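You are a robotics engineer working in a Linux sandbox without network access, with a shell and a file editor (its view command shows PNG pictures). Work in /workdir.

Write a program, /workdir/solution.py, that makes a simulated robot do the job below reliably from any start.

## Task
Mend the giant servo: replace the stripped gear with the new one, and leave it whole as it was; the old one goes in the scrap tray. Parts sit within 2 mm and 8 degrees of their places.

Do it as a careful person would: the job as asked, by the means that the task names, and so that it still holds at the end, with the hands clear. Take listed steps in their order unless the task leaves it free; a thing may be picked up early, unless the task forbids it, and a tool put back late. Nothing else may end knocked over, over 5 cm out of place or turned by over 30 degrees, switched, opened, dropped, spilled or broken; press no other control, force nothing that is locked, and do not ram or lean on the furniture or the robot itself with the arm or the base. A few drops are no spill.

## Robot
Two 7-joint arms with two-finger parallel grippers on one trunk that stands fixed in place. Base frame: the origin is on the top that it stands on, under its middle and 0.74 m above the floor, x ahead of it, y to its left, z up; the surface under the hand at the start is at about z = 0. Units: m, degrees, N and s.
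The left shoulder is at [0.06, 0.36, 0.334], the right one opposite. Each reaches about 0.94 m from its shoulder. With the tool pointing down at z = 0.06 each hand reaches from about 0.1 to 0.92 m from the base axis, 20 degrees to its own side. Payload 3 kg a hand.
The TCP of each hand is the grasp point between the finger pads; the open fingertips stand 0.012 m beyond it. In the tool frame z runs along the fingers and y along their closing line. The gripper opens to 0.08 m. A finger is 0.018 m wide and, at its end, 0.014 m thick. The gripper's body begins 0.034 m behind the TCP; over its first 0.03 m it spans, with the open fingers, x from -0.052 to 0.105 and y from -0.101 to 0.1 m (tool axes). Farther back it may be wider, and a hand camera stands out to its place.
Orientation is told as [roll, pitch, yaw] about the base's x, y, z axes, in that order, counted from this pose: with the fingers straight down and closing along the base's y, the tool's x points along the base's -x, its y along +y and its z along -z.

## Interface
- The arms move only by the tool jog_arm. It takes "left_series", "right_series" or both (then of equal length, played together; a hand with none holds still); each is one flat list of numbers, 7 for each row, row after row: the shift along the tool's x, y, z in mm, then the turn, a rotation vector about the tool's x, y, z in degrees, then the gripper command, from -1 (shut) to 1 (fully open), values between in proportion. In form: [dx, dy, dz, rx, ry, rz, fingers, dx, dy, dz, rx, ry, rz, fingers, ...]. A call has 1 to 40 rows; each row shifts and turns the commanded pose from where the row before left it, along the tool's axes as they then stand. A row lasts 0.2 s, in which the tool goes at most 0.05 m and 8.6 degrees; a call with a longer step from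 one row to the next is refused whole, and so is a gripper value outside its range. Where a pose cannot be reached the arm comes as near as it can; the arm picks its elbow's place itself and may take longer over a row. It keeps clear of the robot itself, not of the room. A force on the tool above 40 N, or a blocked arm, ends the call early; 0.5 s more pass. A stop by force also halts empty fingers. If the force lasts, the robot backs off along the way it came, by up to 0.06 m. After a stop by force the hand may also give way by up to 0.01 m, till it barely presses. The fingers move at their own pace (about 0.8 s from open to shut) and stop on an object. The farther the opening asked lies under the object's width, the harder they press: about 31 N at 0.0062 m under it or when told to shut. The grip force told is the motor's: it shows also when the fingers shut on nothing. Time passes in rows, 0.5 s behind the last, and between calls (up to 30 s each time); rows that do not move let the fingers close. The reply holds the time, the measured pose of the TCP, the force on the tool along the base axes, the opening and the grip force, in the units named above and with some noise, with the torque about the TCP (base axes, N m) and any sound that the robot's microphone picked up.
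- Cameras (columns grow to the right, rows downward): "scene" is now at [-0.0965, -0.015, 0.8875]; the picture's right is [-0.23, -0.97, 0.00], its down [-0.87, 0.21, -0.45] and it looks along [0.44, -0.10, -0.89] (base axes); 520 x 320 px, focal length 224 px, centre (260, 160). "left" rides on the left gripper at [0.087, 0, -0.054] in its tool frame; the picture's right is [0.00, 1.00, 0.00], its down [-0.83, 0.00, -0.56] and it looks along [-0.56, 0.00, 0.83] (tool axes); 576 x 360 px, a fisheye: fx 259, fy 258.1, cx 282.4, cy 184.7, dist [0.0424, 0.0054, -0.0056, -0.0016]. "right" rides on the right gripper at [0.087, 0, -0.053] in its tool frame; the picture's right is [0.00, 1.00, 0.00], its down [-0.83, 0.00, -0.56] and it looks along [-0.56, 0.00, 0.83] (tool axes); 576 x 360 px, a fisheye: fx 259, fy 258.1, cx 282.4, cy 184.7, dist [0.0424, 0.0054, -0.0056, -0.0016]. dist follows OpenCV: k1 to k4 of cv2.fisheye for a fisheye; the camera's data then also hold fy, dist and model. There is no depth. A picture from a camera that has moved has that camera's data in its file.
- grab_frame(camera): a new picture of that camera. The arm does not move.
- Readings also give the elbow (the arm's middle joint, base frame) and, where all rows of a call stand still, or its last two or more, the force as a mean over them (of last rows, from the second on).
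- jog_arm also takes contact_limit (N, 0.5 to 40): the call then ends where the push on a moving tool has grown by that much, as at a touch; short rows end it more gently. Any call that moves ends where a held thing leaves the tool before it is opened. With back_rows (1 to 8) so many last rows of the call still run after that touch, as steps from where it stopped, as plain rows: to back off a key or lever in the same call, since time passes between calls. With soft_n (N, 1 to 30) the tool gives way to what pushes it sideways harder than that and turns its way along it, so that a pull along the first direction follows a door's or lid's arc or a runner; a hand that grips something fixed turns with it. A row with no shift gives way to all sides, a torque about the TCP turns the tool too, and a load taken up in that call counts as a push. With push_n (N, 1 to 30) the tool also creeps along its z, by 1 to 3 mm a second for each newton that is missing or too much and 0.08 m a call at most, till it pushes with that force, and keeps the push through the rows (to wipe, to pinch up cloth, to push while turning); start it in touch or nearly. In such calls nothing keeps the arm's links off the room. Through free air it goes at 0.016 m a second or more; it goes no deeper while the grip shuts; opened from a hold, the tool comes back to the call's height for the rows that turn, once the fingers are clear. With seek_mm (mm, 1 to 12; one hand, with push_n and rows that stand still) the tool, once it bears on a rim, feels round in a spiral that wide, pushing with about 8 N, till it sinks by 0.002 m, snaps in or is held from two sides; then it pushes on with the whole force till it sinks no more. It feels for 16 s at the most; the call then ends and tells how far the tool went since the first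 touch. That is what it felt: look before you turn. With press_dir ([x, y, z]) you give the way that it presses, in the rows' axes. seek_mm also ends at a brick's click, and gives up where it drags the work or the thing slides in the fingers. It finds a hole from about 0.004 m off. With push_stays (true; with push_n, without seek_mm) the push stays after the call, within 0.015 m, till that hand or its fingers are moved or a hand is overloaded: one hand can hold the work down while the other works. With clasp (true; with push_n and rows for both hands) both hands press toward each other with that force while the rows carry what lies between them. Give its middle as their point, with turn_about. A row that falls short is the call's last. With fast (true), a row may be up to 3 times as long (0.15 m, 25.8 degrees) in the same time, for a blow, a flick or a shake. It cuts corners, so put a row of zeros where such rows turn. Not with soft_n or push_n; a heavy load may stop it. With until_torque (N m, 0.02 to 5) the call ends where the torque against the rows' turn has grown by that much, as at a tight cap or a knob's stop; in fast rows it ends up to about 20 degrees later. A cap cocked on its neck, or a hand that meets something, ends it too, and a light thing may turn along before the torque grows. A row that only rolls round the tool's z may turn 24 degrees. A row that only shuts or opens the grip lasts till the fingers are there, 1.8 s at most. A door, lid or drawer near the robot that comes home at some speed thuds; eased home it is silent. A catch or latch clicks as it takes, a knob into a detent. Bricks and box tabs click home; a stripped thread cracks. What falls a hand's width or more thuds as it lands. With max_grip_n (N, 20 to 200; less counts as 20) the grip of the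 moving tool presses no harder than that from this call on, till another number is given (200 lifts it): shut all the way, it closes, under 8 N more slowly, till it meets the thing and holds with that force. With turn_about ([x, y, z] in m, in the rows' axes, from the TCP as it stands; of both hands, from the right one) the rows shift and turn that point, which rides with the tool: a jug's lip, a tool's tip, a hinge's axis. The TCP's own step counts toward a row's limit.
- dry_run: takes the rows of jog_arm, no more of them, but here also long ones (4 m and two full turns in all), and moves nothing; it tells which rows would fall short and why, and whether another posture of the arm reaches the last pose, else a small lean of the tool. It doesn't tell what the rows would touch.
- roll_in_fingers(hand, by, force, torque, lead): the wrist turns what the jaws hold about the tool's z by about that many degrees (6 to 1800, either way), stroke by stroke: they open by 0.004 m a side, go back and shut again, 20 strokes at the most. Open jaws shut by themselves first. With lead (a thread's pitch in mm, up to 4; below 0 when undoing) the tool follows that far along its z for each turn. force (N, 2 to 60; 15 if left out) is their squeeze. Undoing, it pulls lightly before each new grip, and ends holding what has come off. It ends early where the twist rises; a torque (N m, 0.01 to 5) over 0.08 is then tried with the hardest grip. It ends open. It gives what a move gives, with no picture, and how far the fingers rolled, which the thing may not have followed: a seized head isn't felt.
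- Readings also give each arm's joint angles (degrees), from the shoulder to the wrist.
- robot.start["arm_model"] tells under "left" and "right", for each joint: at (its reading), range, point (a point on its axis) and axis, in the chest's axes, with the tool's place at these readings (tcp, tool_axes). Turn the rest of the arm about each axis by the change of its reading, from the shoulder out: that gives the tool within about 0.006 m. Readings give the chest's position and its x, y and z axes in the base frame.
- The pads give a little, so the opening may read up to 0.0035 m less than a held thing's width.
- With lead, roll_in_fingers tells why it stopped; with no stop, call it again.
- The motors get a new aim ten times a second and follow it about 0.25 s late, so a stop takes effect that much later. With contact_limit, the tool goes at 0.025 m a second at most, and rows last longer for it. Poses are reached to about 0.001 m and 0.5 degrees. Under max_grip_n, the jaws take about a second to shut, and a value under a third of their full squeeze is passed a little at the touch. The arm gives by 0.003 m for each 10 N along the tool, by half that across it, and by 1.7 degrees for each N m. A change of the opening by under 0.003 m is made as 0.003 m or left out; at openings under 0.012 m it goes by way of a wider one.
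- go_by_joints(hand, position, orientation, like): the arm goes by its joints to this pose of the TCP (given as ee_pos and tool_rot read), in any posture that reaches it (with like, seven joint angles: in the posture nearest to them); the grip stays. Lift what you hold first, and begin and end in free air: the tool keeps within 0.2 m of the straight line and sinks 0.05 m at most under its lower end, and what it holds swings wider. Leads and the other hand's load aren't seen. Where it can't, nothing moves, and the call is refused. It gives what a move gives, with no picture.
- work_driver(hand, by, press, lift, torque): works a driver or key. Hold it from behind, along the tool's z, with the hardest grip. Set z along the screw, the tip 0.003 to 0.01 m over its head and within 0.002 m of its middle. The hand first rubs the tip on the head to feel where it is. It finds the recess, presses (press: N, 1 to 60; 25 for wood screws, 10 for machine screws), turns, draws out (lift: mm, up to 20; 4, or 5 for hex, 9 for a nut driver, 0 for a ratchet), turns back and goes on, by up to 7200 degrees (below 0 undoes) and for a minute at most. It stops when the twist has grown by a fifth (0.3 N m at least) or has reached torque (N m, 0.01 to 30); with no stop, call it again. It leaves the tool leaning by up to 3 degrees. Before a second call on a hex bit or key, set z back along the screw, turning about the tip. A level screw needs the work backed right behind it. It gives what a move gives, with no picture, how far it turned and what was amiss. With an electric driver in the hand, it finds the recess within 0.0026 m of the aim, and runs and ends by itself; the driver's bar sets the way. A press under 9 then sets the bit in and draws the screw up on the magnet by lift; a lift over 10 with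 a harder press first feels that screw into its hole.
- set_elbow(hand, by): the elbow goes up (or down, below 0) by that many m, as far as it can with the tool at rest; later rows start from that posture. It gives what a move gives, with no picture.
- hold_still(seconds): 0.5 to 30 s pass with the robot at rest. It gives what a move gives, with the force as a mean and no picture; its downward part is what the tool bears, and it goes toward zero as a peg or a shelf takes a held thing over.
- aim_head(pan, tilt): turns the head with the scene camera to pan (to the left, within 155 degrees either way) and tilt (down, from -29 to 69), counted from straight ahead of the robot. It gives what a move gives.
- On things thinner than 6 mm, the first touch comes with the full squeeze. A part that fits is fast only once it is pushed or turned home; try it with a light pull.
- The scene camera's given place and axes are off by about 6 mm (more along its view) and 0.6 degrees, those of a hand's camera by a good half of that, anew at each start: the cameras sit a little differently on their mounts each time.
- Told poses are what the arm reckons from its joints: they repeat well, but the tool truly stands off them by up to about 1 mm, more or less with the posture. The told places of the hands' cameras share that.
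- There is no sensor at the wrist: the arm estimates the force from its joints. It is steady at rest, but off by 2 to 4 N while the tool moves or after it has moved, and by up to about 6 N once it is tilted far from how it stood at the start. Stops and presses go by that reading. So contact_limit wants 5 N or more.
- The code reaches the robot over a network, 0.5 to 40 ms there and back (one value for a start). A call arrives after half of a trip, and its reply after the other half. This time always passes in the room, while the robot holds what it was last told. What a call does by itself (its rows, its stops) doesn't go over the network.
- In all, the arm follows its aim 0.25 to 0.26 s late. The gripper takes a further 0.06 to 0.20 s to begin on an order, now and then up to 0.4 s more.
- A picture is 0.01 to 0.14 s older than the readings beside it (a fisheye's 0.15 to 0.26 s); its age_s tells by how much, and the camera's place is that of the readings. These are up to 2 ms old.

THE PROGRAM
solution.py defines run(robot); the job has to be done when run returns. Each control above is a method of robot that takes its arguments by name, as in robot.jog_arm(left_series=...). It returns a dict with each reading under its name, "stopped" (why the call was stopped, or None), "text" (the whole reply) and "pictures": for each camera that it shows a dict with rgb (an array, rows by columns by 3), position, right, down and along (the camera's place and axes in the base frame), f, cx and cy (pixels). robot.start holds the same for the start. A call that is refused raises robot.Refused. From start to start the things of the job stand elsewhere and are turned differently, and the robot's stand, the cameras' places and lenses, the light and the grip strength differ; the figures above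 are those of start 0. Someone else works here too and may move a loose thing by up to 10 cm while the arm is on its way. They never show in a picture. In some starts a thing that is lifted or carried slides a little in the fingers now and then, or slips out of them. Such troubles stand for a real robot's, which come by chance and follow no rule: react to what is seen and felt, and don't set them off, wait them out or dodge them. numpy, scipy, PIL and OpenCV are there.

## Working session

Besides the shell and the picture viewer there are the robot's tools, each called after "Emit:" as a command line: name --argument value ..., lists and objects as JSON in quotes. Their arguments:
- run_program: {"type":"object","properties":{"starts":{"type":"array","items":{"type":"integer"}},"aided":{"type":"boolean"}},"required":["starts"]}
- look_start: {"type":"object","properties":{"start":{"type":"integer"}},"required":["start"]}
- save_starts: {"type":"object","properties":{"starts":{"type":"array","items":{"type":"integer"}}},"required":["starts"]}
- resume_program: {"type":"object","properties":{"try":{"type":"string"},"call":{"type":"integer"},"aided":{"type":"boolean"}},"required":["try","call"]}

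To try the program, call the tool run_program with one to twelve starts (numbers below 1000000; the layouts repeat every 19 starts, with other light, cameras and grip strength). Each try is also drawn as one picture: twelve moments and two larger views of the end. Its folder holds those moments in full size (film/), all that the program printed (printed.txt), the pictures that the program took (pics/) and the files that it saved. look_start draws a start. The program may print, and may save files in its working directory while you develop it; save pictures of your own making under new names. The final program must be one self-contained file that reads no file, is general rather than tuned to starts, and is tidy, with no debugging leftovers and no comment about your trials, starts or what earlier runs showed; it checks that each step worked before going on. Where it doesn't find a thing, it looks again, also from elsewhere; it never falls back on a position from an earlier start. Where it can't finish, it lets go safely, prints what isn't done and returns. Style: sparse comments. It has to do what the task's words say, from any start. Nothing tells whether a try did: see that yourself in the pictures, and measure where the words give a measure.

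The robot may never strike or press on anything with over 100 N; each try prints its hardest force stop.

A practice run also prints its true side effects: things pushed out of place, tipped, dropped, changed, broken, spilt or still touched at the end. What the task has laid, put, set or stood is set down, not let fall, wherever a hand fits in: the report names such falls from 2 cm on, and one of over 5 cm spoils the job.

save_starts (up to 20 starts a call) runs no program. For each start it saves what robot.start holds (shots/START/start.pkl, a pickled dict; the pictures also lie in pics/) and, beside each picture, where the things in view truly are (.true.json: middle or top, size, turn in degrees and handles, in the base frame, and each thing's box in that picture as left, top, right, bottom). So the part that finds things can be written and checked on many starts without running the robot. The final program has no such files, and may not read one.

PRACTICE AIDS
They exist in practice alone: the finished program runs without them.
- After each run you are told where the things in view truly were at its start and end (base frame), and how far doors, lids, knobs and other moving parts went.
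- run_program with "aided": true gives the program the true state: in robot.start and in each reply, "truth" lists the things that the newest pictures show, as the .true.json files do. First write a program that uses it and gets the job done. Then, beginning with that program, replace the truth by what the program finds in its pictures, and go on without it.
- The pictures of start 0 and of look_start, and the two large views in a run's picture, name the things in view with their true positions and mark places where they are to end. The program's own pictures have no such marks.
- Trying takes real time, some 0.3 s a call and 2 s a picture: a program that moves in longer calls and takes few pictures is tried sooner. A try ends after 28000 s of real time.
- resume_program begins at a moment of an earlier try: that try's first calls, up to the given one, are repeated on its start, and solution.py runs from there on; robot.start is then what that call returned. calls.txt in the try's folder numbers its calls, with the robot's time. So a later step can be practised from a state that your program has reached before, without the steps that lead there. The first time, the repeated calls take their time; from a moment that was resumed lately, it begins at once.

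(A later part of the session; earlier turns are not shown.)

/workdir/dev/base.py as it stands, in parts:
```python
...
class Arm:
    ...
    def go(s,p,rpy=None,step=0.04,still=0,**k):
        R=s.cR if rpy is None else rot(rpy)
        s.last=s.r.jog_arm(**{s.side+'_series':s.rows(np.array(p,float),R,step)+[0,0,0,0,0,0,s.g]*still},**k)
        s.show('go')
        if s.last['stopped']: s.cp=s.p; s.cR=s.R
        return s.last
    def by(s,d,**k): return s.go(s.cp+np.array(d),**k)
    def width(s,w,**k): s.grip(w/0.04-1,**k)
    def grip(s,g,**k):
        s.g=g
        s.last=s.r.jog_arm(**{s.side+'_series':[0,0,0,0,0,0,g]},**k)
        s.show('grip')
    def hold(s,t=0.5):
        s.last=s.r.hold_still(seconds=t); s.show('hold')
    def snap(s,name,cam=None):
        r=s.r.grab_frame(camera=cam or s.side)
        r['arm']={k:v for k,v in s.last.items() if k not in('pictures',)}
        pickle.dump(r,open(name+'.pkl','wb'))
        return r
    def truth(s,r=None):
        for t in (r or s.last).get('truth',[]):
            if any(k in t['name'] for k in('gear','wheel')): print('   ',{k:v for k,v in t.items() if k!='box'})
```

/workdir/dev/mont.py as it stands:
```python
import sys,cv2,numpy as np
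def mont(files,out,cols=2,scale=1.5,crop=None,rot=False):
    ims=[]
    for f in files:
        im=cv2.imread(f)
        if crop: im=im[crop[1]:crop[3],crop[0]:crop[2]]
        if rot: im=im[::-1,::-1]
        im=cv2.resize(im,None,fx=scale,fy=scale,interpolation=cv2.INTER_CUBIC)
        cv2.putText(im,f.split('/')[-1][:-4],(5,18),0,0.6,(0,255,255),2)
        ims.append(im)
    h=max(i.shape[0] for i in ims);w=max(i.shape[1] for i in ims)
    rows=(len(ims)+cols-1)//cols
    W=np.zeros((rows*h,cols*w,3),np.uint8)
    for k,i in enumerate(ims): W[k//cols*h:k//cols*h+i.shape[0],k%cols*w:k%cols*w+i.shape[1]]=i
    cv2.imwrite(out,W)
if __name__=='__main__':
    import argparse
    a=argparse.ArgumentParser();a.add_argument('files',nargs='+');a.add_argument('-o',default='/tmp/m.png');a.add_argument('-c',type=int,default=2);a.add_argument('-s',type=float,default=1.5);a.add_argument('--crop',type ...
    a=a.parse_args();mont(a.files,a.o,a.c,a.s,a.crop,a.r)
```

```bash
cd /workdir; R=runs/003_start0; head -46 $R/printed.txt | cut -c1-170; ls $R/pics/*.png | grep -v 000_; python3 dev/mont.py $(ls $R/pics/*_right.png | grep -v 000_) -r -c 3 -s 2 --crop 130 80 440 340 -o /tmp/m1.png; python3 dev/mont.py $(ls $R/pics/*_left.png | grep -v 000_) -r -c 3 -s 2 --crop 130 20 440 340 -o /tmp/m2.png
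```

```text
go t 1.9 p [399.6 300.3 329.5] e [-0.4  0.3 -0.5] [-0.1, -0.2, -0.1] F [0.5, -1.8, 0.8] T [0.2, 0.13, 0.07] w 0.08 0.0 None []
go t 4.9 p [275.1 199.9 249.7] e [ 0.1 -0.1 -0.3] [0.2, 0.2, -90.1] F [1.5, -0.9, 1.0] T [0.04, 0.11, 0.01] w 0.08 0.1 None []
go t 7.4 p [275.9 109.9 129.5] e [ 0.9 -0.1 -0.5] [0.0, -35.0, -89.7] F [-0.1, -0.3, 2.6] T [-0.12, 0.24, 0.23] w 0.08 0.0 None []
go t 9.1 p [ 299.1 -200.3  299.5] e [-0.9 -0.3 -0.5] [-0.4, 0.0, 45.2] F [-0.4, 1.9, -2.5] T [-0.25, 0.01, 0.14] w 0.08 0.0 None []
go t 11.0 p [274.5  -8.8 150.5] e [-0.5  0.2  0.5] [0.0, 0.2, 90.1] F [-1.5, -0.1, 0.5] T [-0.2, -0.1, 0.15] w 0.08 0.0 None []
hold t 12.0 p [274.4  -8.9 150.3] e [-0.6  0.1  0.3] [0.0, 0.0, 89.9] F [-1.4, -0.1, 0.4] T [-0.18, -0.09, 0.16] w 0.08 0.0 None []
hold t 13.5 p [274.4  -8.9 150.3] e [-0.6  0.1  0.3] [0.0, 0.0, 89.9] F [-1.5, -0.3, 0.2] T [-0.18, -0.1, 0.15] w 0.08 0.1 None []
hold t 16.0 p [274.4  -8.9 150.3] e [-0.6  0.1  0.3] [0.0, 0.0, 89.9] F [-1.4, -0.2, 0.3] T [-0.18, -0.11, 0.15] w 0.08 0.1 None []
go t 16.7 p [274.4  -8.9 150.3] e [-0.8  0.1  0.3] [0.0, 0.0, 89.9] F [-1.7, -0.2, 0.4] T [-0.18, -0.15, 0.15] w 0.08 0.1 None []
go t 17.4 p [274.4  -8.9 150.3] e [-1.   0.1  0.3] [0.0, 0.0, 89.9] F [-1.5, -0.1, 0.3] T [-0.19, -0.11, 0.17] w 0.08 0.1 None []
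go t 18.1 p [275.3  -9.2 150.1] e [-0.3 -0.2  0.1] [0.0, 0.0, 89.9] F [-1.3, -0.2, 0.7] T [-0.17, -0.05, 0.11] w 0.08 0.1 None []
go t 18.9 p [275.3  -9.2 150.1] e [-0.5 -0.2  0.1] [0.0, 0.0, 89.9] F [-1.5, -0.1, 0.4] T [-0.19, -0.07, 0.12] w 0.08 0.0 None []
go t 19.6 p [275.3  -9.2 150.1] e [-0.3 -0.2  0.1] [0.0, 0.0, 89.9] F [-1.5, -0.1, 0.4] T [-0.19, -0.08, 0.13] w 0.08 0.1 None []
go t 20.3 p [275.3  -9.2 150.1] e [-0.1 -0.2  0.1] [0.0, 0.0, 89.9] F [-1.2, -0.2, 0.5] T [-0.16, -0.05, 0.1] w 0.08 0.1 None []
go t 21.0 p [275.3  -9.2 150.1] e [ 0.1 -0.2  0.1] [0.0, 0.0, 89.9] F [-1.5, -0.3, 0.6] T [-0.14, -0.07, 0.1] w 0.08 0.0 None []
go t 21.7 p [274.1  -9.1 150.2] e [-0.9 -0.1  0.2] [0.0, 0.0, 90.0] F [-1.7, -0.3, 0.4] T [-0.1, -0.13, 0.1] w 0.08 0.0 None []
go t 22.4 p [274.2  -9.1 150.2] e [-0.8 -0.3  0.2] [0.0, 0.0, 89.9] F [-1.7, -0.3, 0.4] T [-0.11, -0.13, 0.08] w 0.08 0.1 None []
go t 23.1 p [274.7  -7.8 150.2] e [-0.3  0.8  0.2] [0.0, 0.0, 89.9] F [-1.2, -0.4, 0.6] T [-0.12, -0.08, 0.05] w 0.08 0.1 None []
go t 23.9 p [274.6  -7.9 150.1] e [-0.4  0.5  0.1] [0.0, 0.0, 89.9] F [-1.2, -0.6, 0.6] T [-0.09, -0.08, 0.05] w 0.08 0.1 None []
go t 24.6 p [274.6  -7.8 150.2] e [-0.4  0.4  0.2] [0.0, 0.0, 89.9] F [-1.1, -0.4, 0.6] T [-0.11, -0.04, 0.05] w 0.08 0.1 None []
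go t 25.3 p [274.6  -7.8 150.2] e [-0.4  0.6  0.2] [0.0, 0.0, 89.9] F [-1.2, -0.4, 0.4] T [-0.11, -0.06, 0.06] w 0.08 0.0 None []
go t 26.0 p [274.6  -7.9 150.1] e [-0.4  0.7  0.1] [0.0, 0.0, 89.9] F [-1.2, -0.4, 0.6] T [-0.13, -0.1, 0.03] w 0.08 0.1 None []
go t 26.7 p [274.6  -7.8 150.1] e [-0.4  1.   0.1] [0.0, 0.0, 89.9] F [-1.2, -0.4, 0.5] T [-0.11, -0.07, 0.05] w 0.08 0.0 None []
go t 27.4 p [274.2  -9.1 150. ] e [-0.8 -0.1  0. ] [0.0, 0.0, 89.9] F [-1.6, -0.1, 0.2] T [-0.14, -0.11, 0.04] w 0.08 0.0 None []
go t 28.1 p [274.2  -9.  150. ] e [-0.8  0.   0.2] [0.0, 0.0, 89.9] F [-1.6, 0.0, 0.3] T [-0.12, -0.12, 0.05] w 0.08 0.1 None []
go t 28.8 p [274.2  -9.  150. ] e [-0.8  0.   0.4] [0.0, 0.0, 89.9] F [-1.3, 0.0, 0.1] T [-0.14, -0.11, 0.05] w 0.08 0.2 None []
go t 29.6 p [274.2  -9.  150. ] e [-0.8  0.   0.6] [0.0, 0.0, 89.9] F [-1.4, 0.0, 0.3] T [-0.15, -0.09, 0.05] w 0.08 0.0 None []
go t 30.3 p [274.2  -9.  150. ] e [-0.8  0.   0.8] [0.0, 0.0, 89.9] F [-1.7, -0.1, 0.4] T [-0.13, -0.14, 0.05] w 0.08 0.2 None []
go t 31.0 p [274.2  -9.  150. ] e [-0.8  0.   0.6] [0.0, 0.0, 89.9] F [-1.3, 0.1, 0.3] T [-0.13, -0.09, 0.05] w 0.08 0.1 None []
go t 31.7 p [274.2  -9.  150. ] e [-0.8  0.   0.4] [0.0, 0.0, 89.9] F [-1.6, -0.1, 0.2] T [-0.13, -0.12, 0.06] w 0.08 0.0 None []
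go t 32.4 p [274.2  -9.  150. ] e [-0.8  0.   0.2] [0.0, 0.0, 89.9] F [-1.4, 0.0, 0.2] T [-0.15, -0.1, 0.08] w 0.08 0.1 None []
go t 33.1 p [274.2  -9.  150. ] e [-0.8  0.   0. ] [0.0, 0.0, 89.9] F [-1.6, 0.2, 0.2] T [-0.18, -0.11, 0.07] w 0.08 0.0 None []
grip t 34.2 p [274.2  -9.  150. ] e [-0.8  0.   0. ] [0.0, 0.0, 89.9] F [-1.5, -0.2, 0.3] T [-0.12, -0.11, 0.05] w 0.045 0.0 None []
grip t 35.9 p [274.2  -9.  149.9] e [-0.8  0.  -0.1] [0.0, 0.0, 89.9] F [-1.4, 0.0, 0.2] T [-0.15, -0.09, 0.03] w 0.0 23.3 None []
grip t 37.0 p [274.4  -9.  150.7] e [-0.6  0.   0.7] [0.0, 0.0, 90.0] F [-1.5, 0.3, 0.5] T [-0.2, -0.08, 0.01] w 0.0446 0.1 None []
go t 38.3 p [274.4  -8.8 116.3] e [-0.6  0.2  0.3] [0.0, 0.0, 89.9] F [-1.4, 1.7, 0.2] T [-0.26, -0.12, 0.14] w 0.0446 0.0 None []
grip t 39.3 p [274.3  -8.9 116.2] e [-0.7  0.1  0.2] [0.0, 0.0, 89.9] F [-1.4, 1.6, 0.2] T [-0.23, -0.11, 0.12] w 0.0308 31.3 None []
hold t 40.3 p [274.3  -8.9 116.2] e [-0.7  0.1  0.2] [0.0, 0.0, 89.9] F [-1.5, 1.6, 0.3] T [-0.23, -0.12, 0.14] w 0.0308 30.9 None []
go t 41.4 p [274.3  -9.1 117.2] e [-0.7 -0.1  0.2] [0.0, 0.0, 89.9] F [-1.7, 1.6, -0.3] T [-0.24, -0.14, 0.06] w 0.0308 31.0 None []
go t 42.5 p [274.5  -9.  118.2] e [-0.5  0.   0.2] [0.0, 0.0, 89.9] F [-2.1, 1.5, -0.4] T [-0.18, -0.13, 0.02] w 0.0308 30.4 None ['heard: pop']
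go t 43.6 p [274.4  -9.1 119.1] e [-0.6 -0.1  0.1] [0.0, 0.0, 89.9] F [-1.6, 1.7, -0.5] T [-0.22, -0.1, 0.0] w 0.0308 30.3 None []
go t 44.7 p [274.4  -9.  119.9] e [-0.6  0.  -0.1] [0.0, 0.0, 89.9] F [-2.2, 1.9, -0.6] T [-0.24, -0.16, -0.02] w 0.0308 31.1 None []
go t 45.8 p [274.3  -9.  120.8] e [-0.7  0.  -0.2] [0.0, 0.0, 89.9] F [-2.5, 1.7, -0.5] T [-0.19, -0.17, -0.03] w 0.0308 30.4 None []
go t 47.0 p [274.5  -9.2 122.3] e [-0.5 -0.2  0.3] [0.0, 0.0, 89.9] F [-2.8, 1.6, -0.7] T [-0.2, -0.18, -0.05] w 0.0308 31.5 None []
go t 48.1 p [274.5  -8.8 123.7] e [-0.5  0.2  0.7] [0.0, 0.0, 89.9] F [-2.4, 1.1, -0.7] T [-0.17, -0.2, -0.02] w 0.0308 30.9 None []
go t 49.2 p [274.6  -8.8 124.6] e [-0.4  0.2  0.6] [0.0, 0.0, 89.9] F [-2.6, 1.6, -1.2] T [-0.2, -0.18, 0.01] w 0.0308 31.1 None []
runs/003_start0/pics/005_left.png
runs/003_start0/pics/040_right.png
runs/003_start0/pics/043_right.png
runs/003_start0/pics/044_left.png
runs/003_start0/pics/047_right.png
runs/003_start0/pics/048_left.png
runs/003_start0/pics/051_right.png
runs/003_start0/pics/052_left.png
runs/003_start0/pics/065_right.png
runs/003_start0/pics/066_left.png
runs/003_start0/pics/069_right.png
runs/003_start0/pics/070_left.png
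```

View /tmp/m1.png

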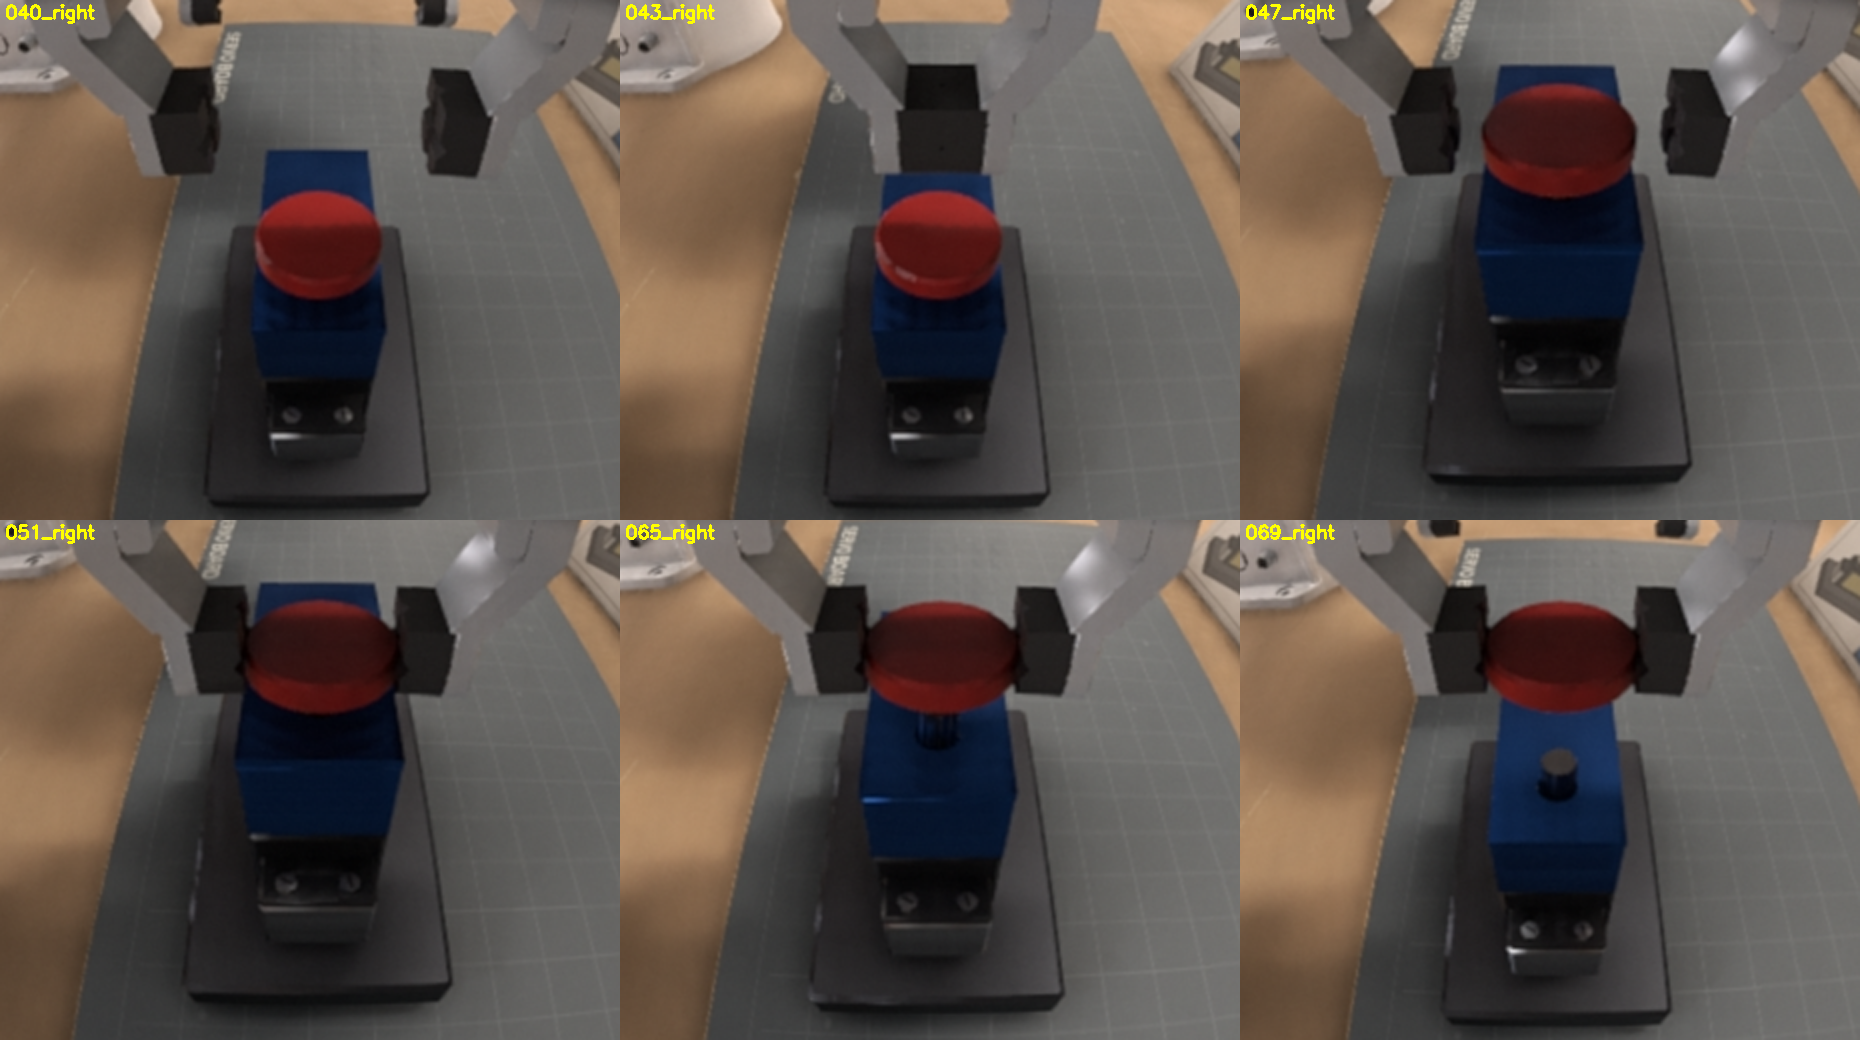

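View /tmp/m2.png

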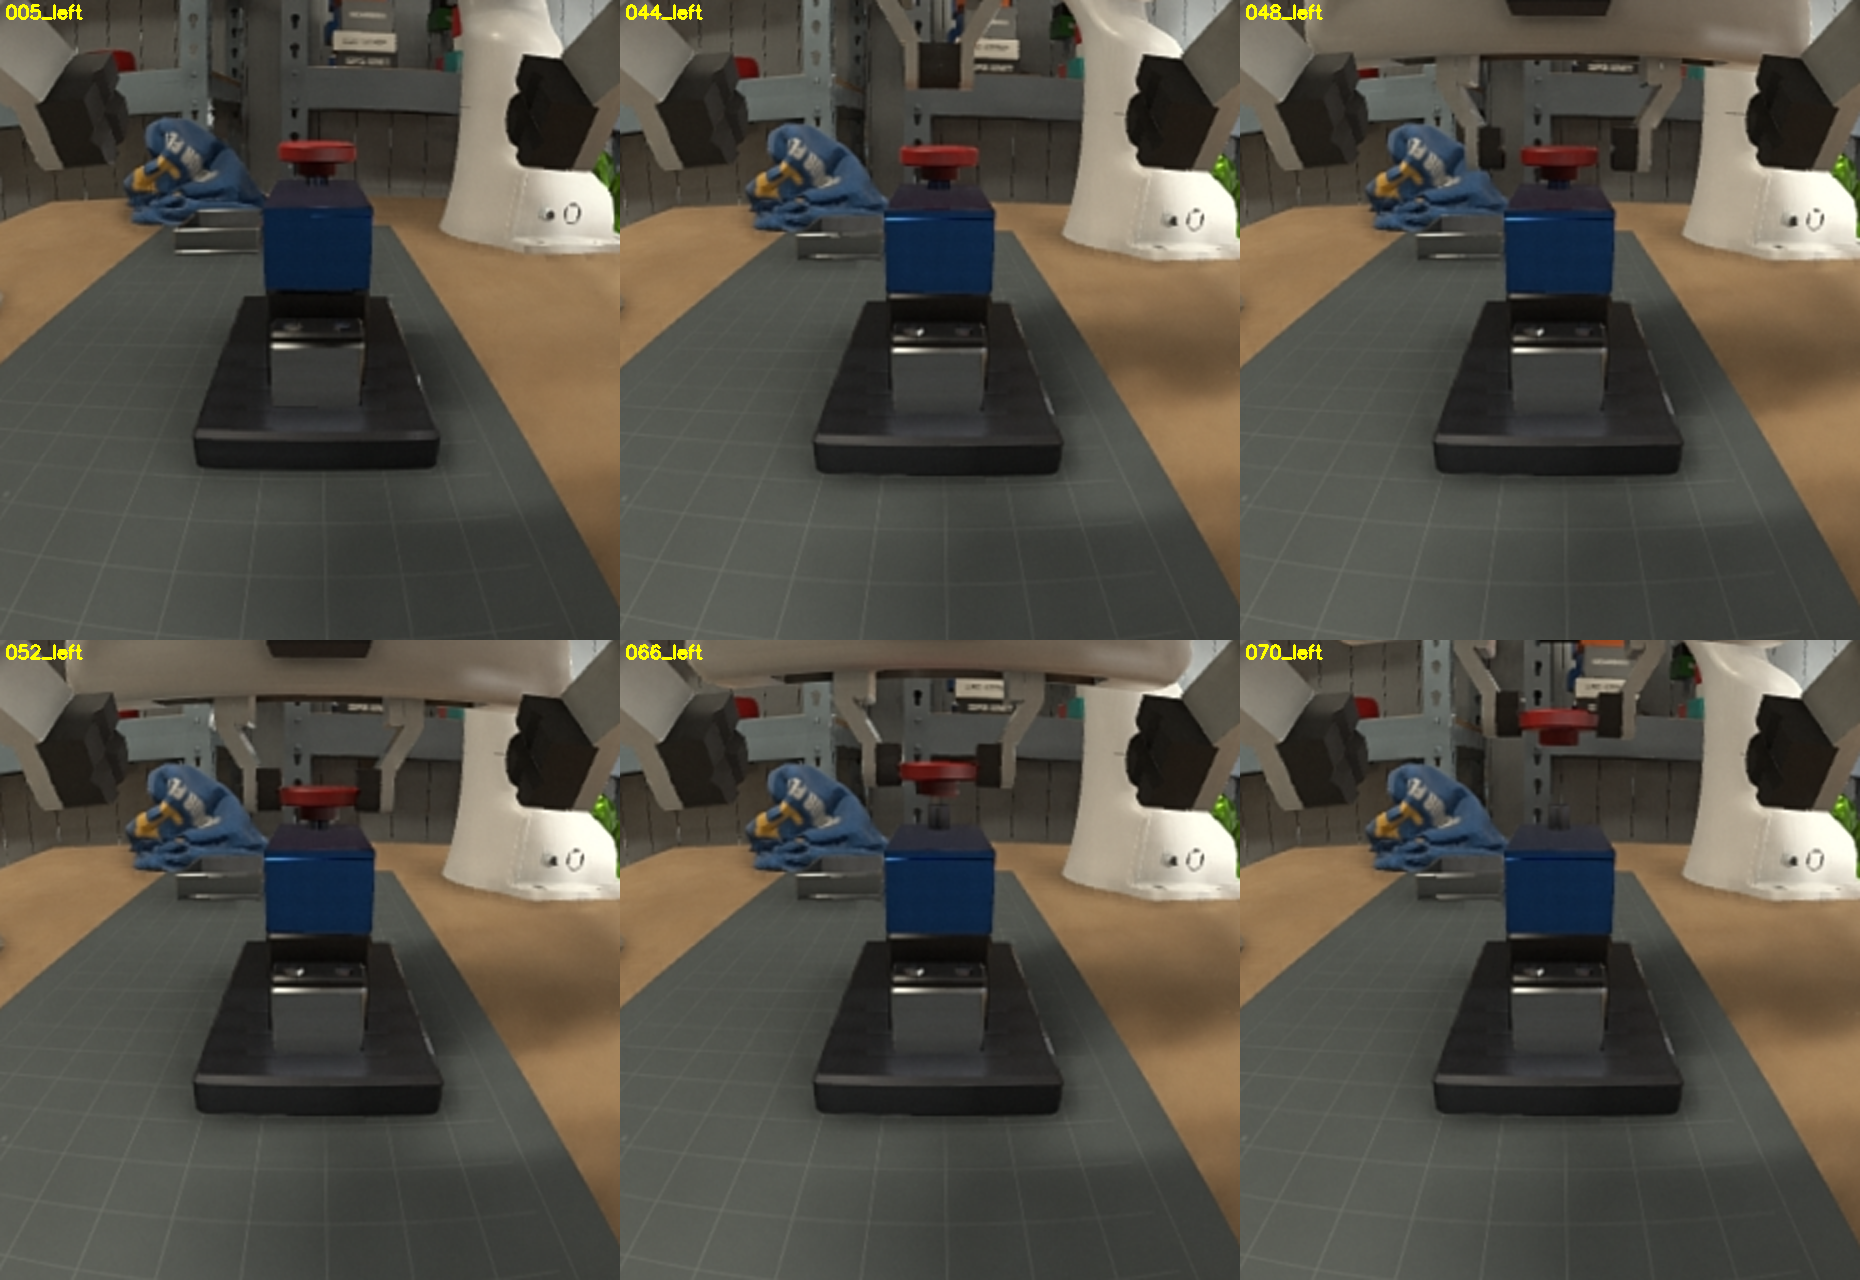

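```bash
cd /workdir; cat dev/base.py > solution.py; cat >> solution.py <<'EOF'
def run(robot):
    a=Arm(robot,'right'); b=Arm(robot,'left'); a.g=-1
    a.go([0.39,-0.12,0.146],(0,0,90),step=0.02)
    a.go([0.39,-0.12,0.04],step=0.02); a.snap('w0')
    a.go([0.39,-0.12,0.025],step=0.002,contact_limit=5)
    a.hold()
    a.width(0.05); a.truth(a.snap('w1'))
    a.by([0,0,0.04]); a.snap('w2')
    a.go([0.39,-0.12,0.146])
    a.go([0.275,0.01,0.146]); a.width(0.055); a.snap('c0')
    a.go([0.275,0.01,0.092],step=0.01); a.snap('c1')
    a.grip(-1,max_grip_n=30); a.snap('c2')
    for i in range(6):
        a.by([0,0,0.001],still=2)
    a.by([0,0,0.01],step=0.002); b.snap('b6'); a.snap('c3')
    a.by([0,0,0.03],step=0.005); b.snap('b7'); a.truth(a.snap('c4'))
    a.go([0.25,-0.25,0.146],step=0.02); a.truth(b.snap('b8'))
    a.go([0.25,-0.25,0.05],step=0.02)
    a.go([0.25,-0.25,0.03],step=0.002,contact_limit=5)
    a.width(0.055); a.truth(a.snap('c5'))
    a.go([0.25,-0.25,0.146]); a.width(0.08)
    a.go([0.275,0.01,0.13]); a.truth(a.snap('g0'))
    a.go([0.275,0.05,0.12]); a.truth(a.snap('g1'))
    b.go([0.275,0.30,0.25],(0,0,-90))
    a.go([0.275,0.01,0.15],(0,0,0));
    a.go([0.275,0.01,0.11],(0,0,0)); a.truth(a.snap('g2'))
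    a.go([0.32,0.01,0.10],(0,0,0)); a.truth(a.snap('g3'))
    a.go([0.32,0.01,0.15],(0,0,0));
    a.go([0.27,0.01,0.125],(0,-35,0)); a.truth(a.snap('g4'))
    a.go([0.27,0.01,0.13],(0,-50,0)); a.truth(a.snap('g5'))
    a.go([0.275,0.01,0.15],(0,0,0));
EOF
```

```text
(no output)
```

Emit:
resume_program --try "runs/003_start0" --call 61 --aided true

```text
start 0: the program crashed; ended at 82 s after 33 calls; force stops 1, the hardest at 41 N; side effects: giant case was pushed out of place; giant cover is still touched; picture: runs/004_start0/film.png
truly, at the start (base frame, m): new gear middle [0.255, -0.14, 0.03], turned -90.0 degrees; output gear middle [0.275, -0.009, 0.096], turned -90.0 degrees; gear cover middle [0.275, 0.01, 0.083], turned -90.0 degrees; servo wheel middle [0.275, -0.009, 0.107], turned -90.0 degrees; scrap tray top [0.355, -0.24, 0.019], turned -90.0 degrees; giant servo leaflet middle [0.589, 0.096, 0.133], turned -86.0 degrees; club t-shirt middle [0.444, -0.465, 0.035], its own corners (two of the hem, then the upper outer ends) [[0.363, -0.461, 0.002], [0.439, -0.442, 0.001], [0.46, -0.563, 0.001], [0.383, -0.392, 0.003]], the middle of its top edge [0.535, -0.518, 0.002], 17% lying open; scrap tray middle [0.355, -0.24, 0.026], turned -90.0 degrees; carbon arm middle [0.658, -0.685, 0.213], turned -176.0 degrees
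truly, at the end (base frame, m): new gear middle [0.255, -0.14, 0.03], turned -90.0 degrees; output gear middle [0.257, -0.196, 0.105], turned -89.0 degrees; gear cover middle [0.258, -0.188, 0.106], turned -90.0 degrees; servo wheel middle [0.391, -0.12, 0.022], turned -90.0 degrees; stripped gear middle [0.257, -0.156, 0.098], turned -60.0 degrees; scrap tray top [0.355, -0.24, 0.019], turned -90.0 degrees; giant servo middle [0.257, -0.167, 0.069], turned -91.0 degrees; scrap tray middle [0.355, -0.24, 0.026], turned -90.0 degrees; servo board middle [0.315, 0.01, 0.015], turned -90.0 degrees; giant servo leaflet middle [0.589, 0.096, 0.133], turned -86.0 degrees; club t-shirt middle [0.444, -0.465, 0.035], its own corners (two of the hem, then the upper outer ends) [[0.363, -0.461, 0.002], [0.439, -0.442, 0.001], [0.46, -0.563, 0.001], [0.383, -0.392, 0.003]], the middle of its top edge [0.535, -0.518, 0.002], 17% lying open
: [0.032, 0.032, 0.013], 'yaw': -90.0, 'tilt': 0, 'foot_top_z': [0.015, 0.028]}
go t 80.8 p [ 256.6 -189.5  143.9] e [ 6.6 60.5 -2.1] [0.0, 0.0, 89.9] F [-1.9, -0.8, -1.9] T [0.03, -0.12, -0.06] w 0.0346 30.8 None ['right hand out of reach, approached as far as the arm can: row 11 (row 11: joint 4 at its end (1 is at the shoulder); short by 0.006 m and 0.0 degrees)', 'heard: pop']
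    {'name': 'new gear', 'centre': [0.255, -0.14, 0.03], 'size': [0.027, 0.027, 0.01], 'yaw': -90.0, 'tilt': 1, 'foot_top_z': [0.025, 0.035]}
    {'name': 'output gear', 'centre': [0.257, -0.197, 0.105], 'size': [0.027, 0.027, 0.022], 'yaw': -89.0, 'tilt': 15, 'foot_top_z': [0.09, 0.119]}
    {'name': 'gear cover', 'centre': [0.257, -0.189, 0.136], 'size': [0.074, 0.035, 0.028], 'yaw': -90.0, 'tilt': 0, 'foot_top_z': [0.122, 0.15]}
    {'name': 'servo wheel', 'centre': [0.391, -0.12, 0.022], 'size': [0.032, 0.032, 0.013], 'yaw': -90.0, 'tilt': 0, 'foot_top_z': [0.015, 0.028]}
    {'name': 'stripped gear', 'centre': [0.257, -0.156, 0.098], 'size': [0.027, 0.027, 0.01], 'yaw': -91.0, 'tilt': 15, 'foot_top_z': [0.09, 0.107]}
go t 82.2 p [ 257.5 -189.7   97.6] e [ 7.5 60.3 47.6] [-0.1, 0.0, 90.0] F [0.9, 1.9, 0.1] T [-0.2, 0.28, 0.07] w 0.0346 31.3 stopped in row 5 (right hand): the force on the tool passed its limit at 41 N (the readings are from after the stop); the commanded pose is now the measured one ['stops so far: 1, the hardest at 41 N', 'stopped in row 5 (right hand): the force on the tool passed its limit at 41 N (the readings are from after the stop); the commanded pose is now the measured one']
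Traceback (most recent call last):
  File "solution.py", line 68, in run
    a.go([0.25,-0.25,0.03],step=0.002,contact_limit=5)
    ~~~~^^^^^^^^^^^^^^^^^^^^^^^^^^^^^^^^^^^^^^^^^^^^^^
  File "solution.py", line 30, in go
    s.last=s.r.jog_arm(**{s.side+'_series':s.rows(np.array(p,float),R,step)+[0,0,0,0,0,0,s.g]*still},**k)
           ~~~~~~~~~~~^^^^^^^^^^^^^^^^^^^^^^^^^^^^^^^^^^^^^^^^^^^^^^^^^^^^^^^^^^^^^^^^^^^^^^^^^^^^^^^^^^^
Refused: series must be a list of 7 to 280 entries
```

```bash
cd /workdir; R=runs/004_start0; cat $R/printed.txt | grep -v "^   " | cut -c1-230 | head -30; cat $R/calls.txt | tail -36 | tr '\n' ';'; python3 dev/mont.py $(ls $R/pics/*_right.png $R/pics/*_left.png| grep -v 000_ | sort | tail -12) -r -c 4 -s 1.5 --crop 130 20 440 340 -o /tmp/m1.png
```

```text
go t 55.1 p [ 390.3 -119.4  146.3] e [0.3 0.6 0.3] [0.0, 0.0, 89.9] F [-1.6, 0.8, -0.7] T [-0.19, 0.03, -0.04] w 0.0308 31.4 None []
go t 56.8 p [ 389.7 -119.1   40. ] e [-0.3  0.9  0. ] [0.0, -0.1, 90.0] F [-0.5, 0.2, -2.3] T [-0.14, 0.04, 0.09] w 0.0308 31.2 None []
go t 58.7 p [ 389.9 -118.8   30.7] e [-0.1  1.2  5.7] [0.1, -0.1, 89.9] F [-0.6, -0.3, -1.4] T [-0.03, 0.03, 0.12] w 0.0308 31.0 stopped in row 7 (right hand): the force on the tool changed by as much as was asked; the commanded p
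hold t 59.7 p [ 389.9 -118.9   30.7] e [ 0.  -0.1  0. ] [0.0, -0.1, 89.9] F [-0.4, -0.5, -1.2] T [-0.01, 0.06, 0.11] w 0.0308 31.0 None []
grip t 60.8 p [ 389.9 -118.9   30.6] e [ 0.  -0.1 -0.1] [0.0, -0.1, 89.9] F [-0.6, -0.3, -1.2] T [-0.04, 0.03, 0.12] w 0.0498 0.1 None []
go t 61.6 p [ 389.8 -120.1   70.8] e [-0.1 -1.3  0.1] [0.0, -0.1, 89.9] F [-1.9, -0.3, -1.7] T [0.07, -0.04, 0.04] w 0.0498 0.0 None []
go t 62.5 p [ 389.6 -119.9  146.5] e [-0.4  0.1  0.5] [0.0, -0.1, 90.0] F [-1.9, 1.3, 0.3] T [-0.17, -0.13, 0.02] w 0.0498 0.0 None []
go t 64.0 p [274.3   9.9 145.9] e [-0.7 -0.1 -0.1] [-0.1, 0.1, 89.9] F [0.3, 1.8, -0.7] T [-0.3, 0.08, 0.09] w 0.0498 0.0 None []
grip t 64.7 p [274.3   9.9 145.8] e [-0.7 -0.1 -0.2] [-0.1, 0.1, 89.9] F [-0.1, 1.6, -1.0] T [-0.27, 0.04, 0.08] w 0.0547 0.1 None []
go t 66.4 p [274.    9.5  91.2] e [-1.  -0.5 -0.8] [-0.1, 0.1, 89.9] F [-1.4, 2.4, -1.0] T [-0.38, -0.01, 0.05] w 0.0547 0.1 None []
grip t 67.5 p [274.    9.6  91.3] e [-1.  -0.4 -0.7] [-0.1, 0.1, 90.0] F [-1.7, 2.5, -0.9] T [-0.38, 0.03, 0.07] w 0.0346 30.8 None []
go t 68.7 p [274.    9.6  91.3] e [-1.  -0.4 -1.7] [-0.1, 0.1, 90.0] F [-3.5, 4.2, -3.6] T [-0.37, 0.03, 0.05] w 0.0346 30.7 None []
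go t 69.8 p [274.    9.6  91.3] e [-1.  -0.4 -2.7] [-0.1, 0.1, 90.0] F [-2.8, 5.0, -6.4] T [-0.35, 0.02, 0.04] w 0.0346 30.5 None []
go t 70.9 p [274.    9.6  91.3] e [-1.  -0.4 -3.7] [-0.1, 0.1, 90.0] F [-2.5, 6.0, -9.4] T [-0.34, -0.02, 0.06] w 0.0346 30.9 None []
go t 72.0 p [274.4   8.8  91.6] e [-0.6 -1.2 -4.4] [0.0, 0.1, 90.0] F [-3.0, 3.9, -12.6] T [-0.34, 0.11, 0.1] w 0.0346 31.3 None []
go t 73.1 p [274.3   9.4  92.5] e [-0.7 -0.6 -4.5] [-0.1, 0.1, 89.9] F [-1.4, 2.1, -15.8] T [-0.31, -0.02, 0.03] w 0.0346 31.1 None []
go t 74.2 p [274.2   9.2  93.1] e [-0.8 -0.8 -4.9] [-0.1, 0.1, 89.9] F [-1.2, 2.5, -15.9] T [-0.36, 0.03, 0.01] w 0.0346 31.0 None []
go t 75.7 p [274.4  10.2 107.8] e [-0.6  0.2 -0.2] [-0.1, 0.1, 89.9] F [-1.2, 1.6, -16.1] T [-0.26, -0.02, -0.01] w 0.0346 31.4 None []
go t 77.7 p [273.9   9.3 137.5] e [-1.1 -0.7 -0.5] [-0.1, 0.2, 90.0] F [-0.3, 1.5, -15.9] T [-0.13, 0.06, -0.09] w 0.0346 31.0 None []
go t 80.8 p [ 256.6 -189.5  143.9] e [ 6.6 60.5 -2.1] [0.0, 0.0, 89.9] F [-1.9, -0.8, -1.9] T [0.03, -0.12, -0.06] w 0.0346 30.8 None ['right hand out of reach, approached as far as the arm can: row 11 (row 11: joint 4 at its end 
go t 82.2 p [ 257.5 -189.7   97.6] e [ 7.5 60.3 47.6] [-0.1, 0.0, 90.0] F [0.9, 1.9, 0.1] T [-0.2, 0.28, 0.07] w 0.0346 31.3 stopped in row 5 (right hand): the force on the tool passed its limit at 41 N (the readings are from afte
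Traceback (most recent call last):
  File "solution.py", line 68, in run
  File "solution.py", line 30, in go
Refused: series must be a list of 7 to 280 entries
58 51.4 s grab_frame;59 52.7 s jog_arm;60 52.7 s grab_frame;61 52.8 s grab_frame;62 55.1 s jog_arm;63 56.8 s jog_arm;64 56.8 s grab_frame;65 58.7 s jog_arm;66 59.7 s hold_still;67 60.8 s jog_arm;68 60.8 s grab_frame;69 61.6 s jog_arm;70 61.6 s grab_frame;71 62.5 s jog_arm;72 64.0 s jog_arm;73 64.7 s jog_arm;74 64.7 s grab_frame;75 66.4 s jog_arm;76 66.4 s grab_frame;77 67.5 s jog_arm;78 67.5 s grab_frame;79 68.7 s jog_arm;80 69.8 s jog_arm;81 70.9 s jog_arm;82 72.0 s jog_arm;83 73.1 s jog_arm;84 74.2 s jog_arm;85 75.7 s jog_arm;86 75.7 s grab_frame;87 75.7 s grab_frame;88 77.7 s jog_arm;89 77.7 s grab_frame;90 77.7 s grab_frame;91 80.8 s jog_arm;92 80.8 s grab_frame;93 82.2 s jog_arm;
```

View /tmp/m1.png

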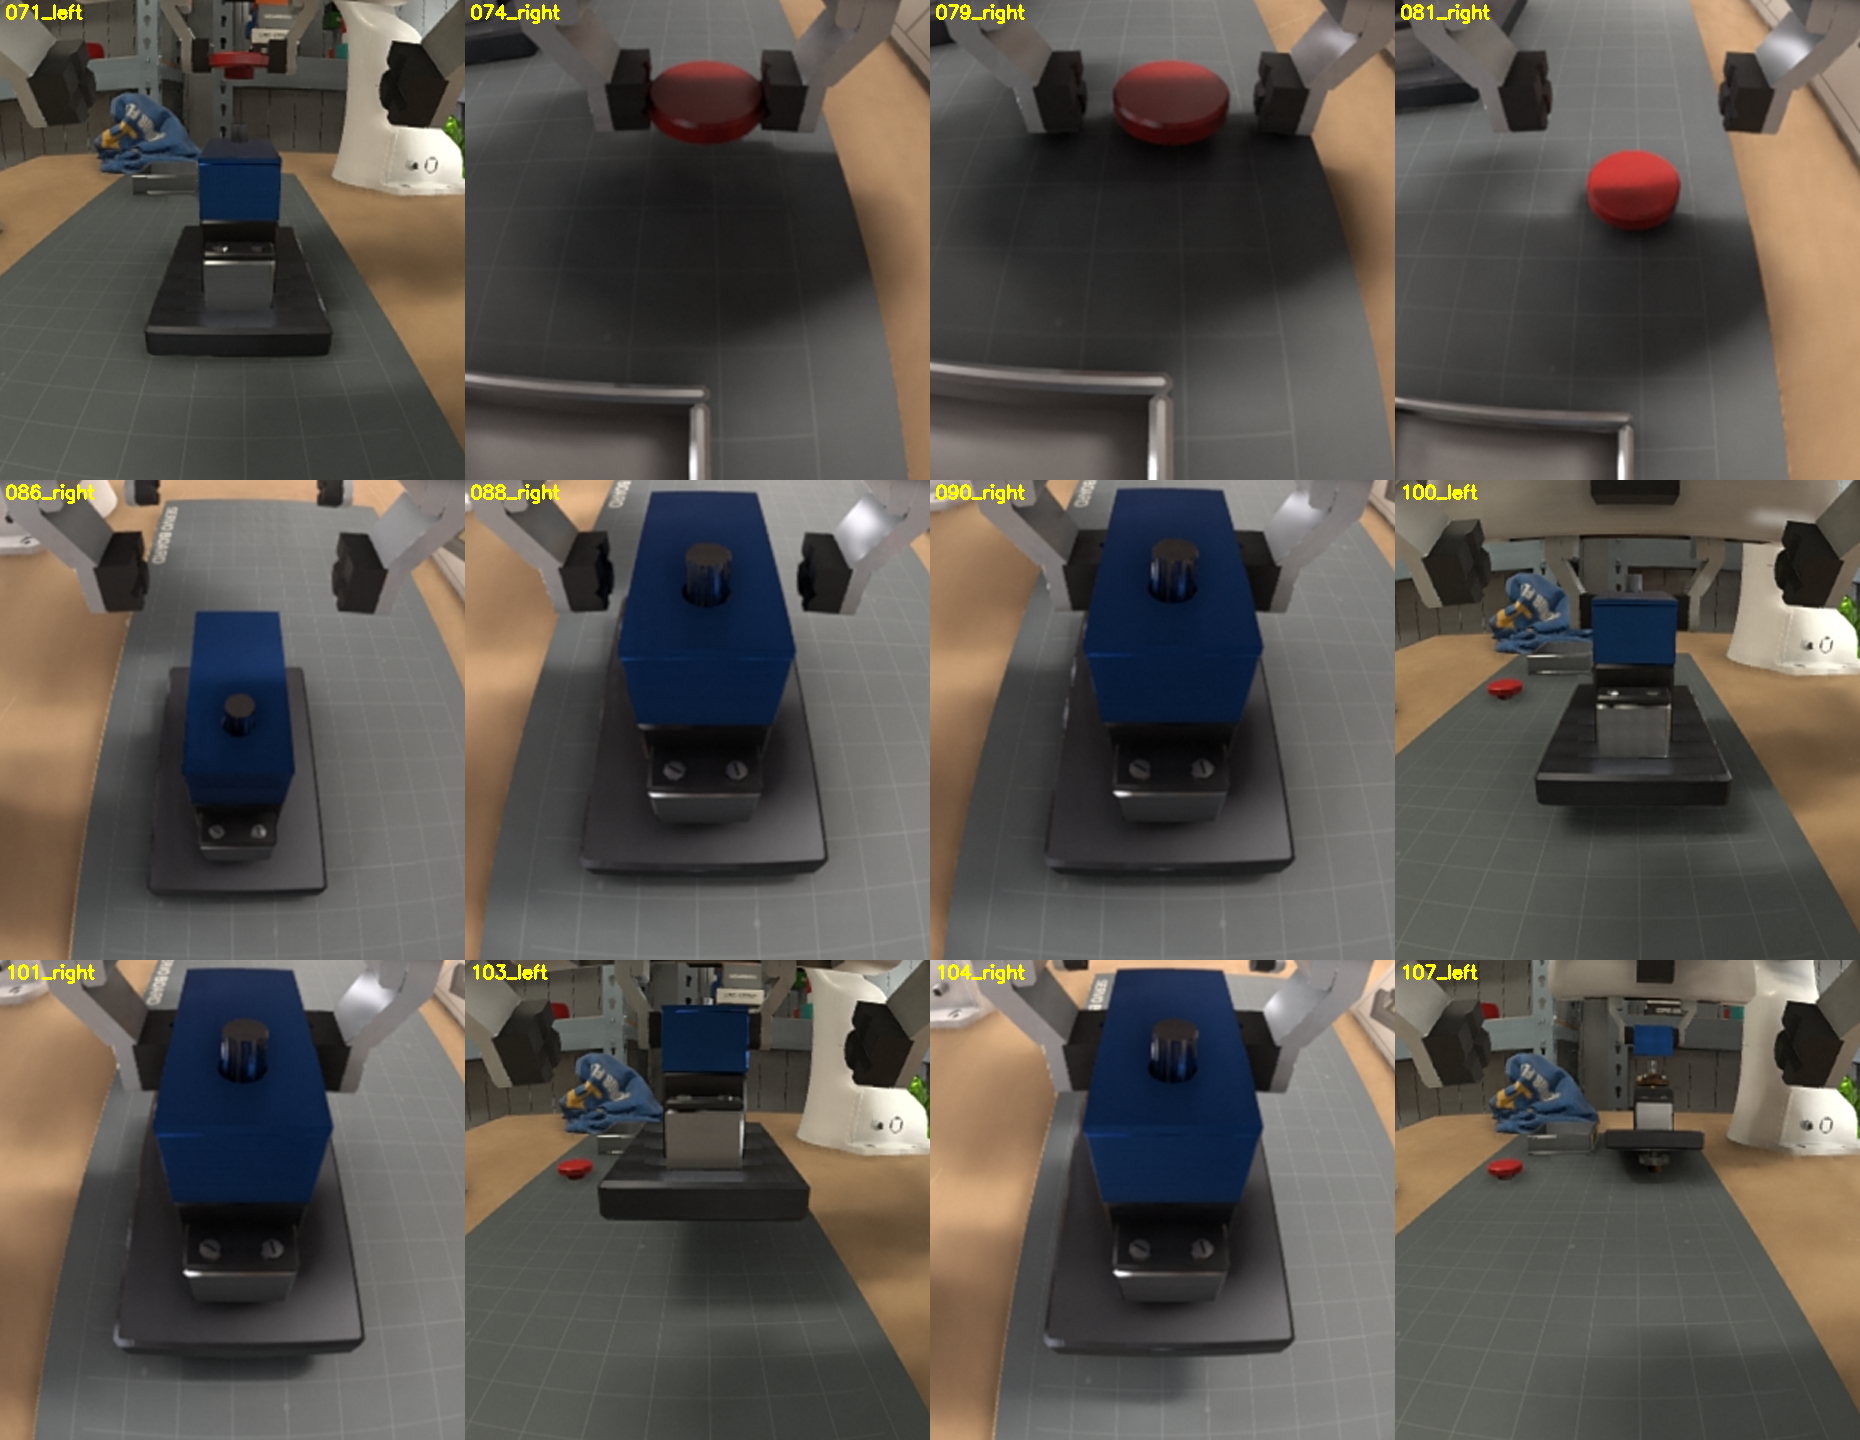

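```bash
cd /workdir; cat > dev/geo.py <<'EOF'
import numpy as np, cv2, json, pickle
from scipy.spatial.transform import Rotation as Rot
from scipy.optimize import least_squares
np.set_printoptions(precision=4,suppress=True,linewidth=200)
def load(f):
    if f.endswith('.pkl'):
        r=pickle.load(open(f,'rb')); p=list(r['pictures'].values())[0]; return dict(p)
    d=json.load(open(f[:-4]+'.json')); d['rgb']=cv2.imread(f)[:,:,::-1].copy(); return d
def pose(p,cal=np.zeros(6)):
    R=np.array([p['right'],p['down'],p['along']],float).T
    u,_,vt=np.linalg.svd(R);R=u@vt
    return np.array(p['position'])+R@cal[:3], R@Rot.from_rotvec(cal[3:]).as_matrix()
def proj(p,X,cal=np.zeros(6)):
    c,R=pose(p,cal); q=(np.asarray(X,float)-c)@R
    r=np.hypot(q[...,0],q[...,1])+1e-12; th=np.arctan2(r,q[...,2]); k=p['dist']; t2=th*th
    d=th*(1+t2*(k[0]+t2*(k[1]+t2*(k[2]+t2*k[3]))))/r
    return np.stack([p['cx']+p['f']*d*q[...,0],p['cy']+p['fy']*d*q[...,1]],-1)
def ray(p,uv,cal=np.zeros(6)):
    c,R=pose(p,cal); uv=np.asarray(uv,float)
    x=(uv[...,0]-p['cx'])/p['f'];y=(uv[...,1]-p['cy'])/p['fy'];d=np.hypot(x,y)+1e-12;th=d.copy();k=p['dist']
    for _ in range(8):
        t2=th*th; th=d/(1+t2*(k[0]+t2*(k[1]+t2*(k[2]+t2*k[3]))))
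    v=np.stack([np.sin(th)*x/d,np.sin(th)*y/d,np.cos(th)],-1)
    return c,v@R.T
def ortho(p,origin,ex,ey,w,h,res,cal=np.zeros(6),grid=0.01,gamma=1):
    u=np.arange(-w/2,w/2,res);v=np.arange(h/2,-h/2,-res);U,V=np.meshgrid(u,v)
    X=np.array(origin)+U[...,None]*np.array(ex)+V[...,None]*np.array(ey)
    uv=proj(p,X,cal).astype(np.float32)
    im=cv2.remap(p['rgb'][:,:,::-1],uv[...,0],uv[...,1],cv2.INTER_CUBIC)
    im=(255*(im/255.)**gamma).astype(np.uint8)
    if grid:
        ou=np.dot(origin,ex);ov=np.dot(origin,ey);o=im.copy()
        for g in np.arange(np.ceil((ou-w/2)/grid),(ou+w/2)/grid):
            x=int(round((g*grid-ou+w/2)/res));cv2.line(o,(x,0),(x,im.shape[0]),(0,255,0),1);cv2.putText(im,'%d'%round(g*grid*1000),(x+2,12),0,0.4,(0,255,255))
        for g in np.arange(np.ceil((ov-h/2)/grid),(ov+h/2)/grid):
            y=int(round((ov+h/2-g*grid)/res));cv2.line(o,(0,y),(im.shape[1],y),(0,255,0),1);cv2.putText(im,'%d'%round(g*grid*1000),(2,y-2),0,0.4,(0,255,255))
        im=cv2.addWeighted(im,0.75,o,0.25,0)
    return im
def circ(c,r,n=72):
    a=np.linspace(0,2*np.pi,n,endpoint=False);return np.array(c)+r*np.stack([np.cos(a),np.sin(a),0*a],-1)
EOF
cat > dev/cal0.py <<'EOF'
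from geo import *
def contour(p,f):
    m=f(p['rgb'].astype(float)); m=cv2.resize(m.astype(np.float32),None,fx=4,fy=4,interpolation=cv2.INTER_LINEAR)>0
    cs,_=cv2.findContours(m.astype(np.uint8),cv2.RETR_EXTERNAL,cv2.CHAIN_APPROX_NONE)
    return [(c[:,0]+.5)/4-.5 for c in cs if len(c)>100]
def sd(poly,pts):
    h=cv2.convexHull(poly.astype(np.float32),returnPoints=False)[:,0];P=poly[h]
    e=np.roll(P,-1,0)-P;n=np.stack([e[:,1],-e[:,0]],1);n/=np.linalg.norm(n,axis=1)[:,None]+1e-12
    n*=np.sign(np.sum(n*(P-P.mean(0)),1))[:,None]
    return (np.einsum('ijk,jk->ij',pts[:,None]-P,n)).max(1)
R='../runs/002_start0/'
obs=[]
for n in ['s1','s2','s3','s4','s7','s8']:
    p=load(R+n+'.pkl');c0=proj(p,[0.275,-0.009,0.111])
    cs=contour(p,lambda a:a[...,0]-1.9*a[...,1]-5)
    c=min(cs,key=lambda c:np.linalg.norm(c.mean(0)-c0));obs.append((p,c[::4]))
def res(x):
    X=np.vstack([circ([x[6],x[7],0.114],x[8]),circ([x[6],x[7],0.114-x[9]],x[8])])
    return np.concatenate([sd(proj(p,X,x[:6]),c)-x[10] for p,c in obs]+[x[:3]/0.003,x[3:6]/0.006])
s=least_squares(res,[0,0,0,0,0,0,0.275,-0.009,0.016,0.006,0],loss='soft_l1',f_scale=0.3,x_scale=[.001]*10+[1])
print(s.x*1000,np.std(s.fun))
np.save('cal0.npy',s.x[:6])
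cal=s.x[:6]
a=ortho(load(R+'s3.pkl'),[0.2575,0.01,0.065],[0,-1,0],[0,0,1],0.16,0.11,0.0002,cal,gamma=.6)
b=ortho(load(R+'s1.pkl'),[0.275,0.01,0.027],[0,-1,0],[1,0,0],0.16,0.11,0.0002,cal,gamma=.6)
c=ortho(load('../runs/004_start0/c1.pkl'),[0.275,-0.04,0.06],[1,0,0],[0,0,1],0.16,0.11,0.0002,cal,gamma=.6)
d=ortho(load(R+'s4.pkl'),[0.2575,0.01,0.065],[0,-1,0],[0,0,1],0.16,0.11,0.0002,cal,gamma=.6)
cv2.imwrite('/tmp/m1.png',np.vstack([np.hstack([a,b]),np.hstack([c,d])]))
EOF
cd dev; python3 cal0.py
```

```text
[  -3.0447   -0.577    -4.176   -29.6328   51.4469  -14.2458  271.6748   -7.0747   13.3832    6.5401 3756.7619] 2.1767135484092
```

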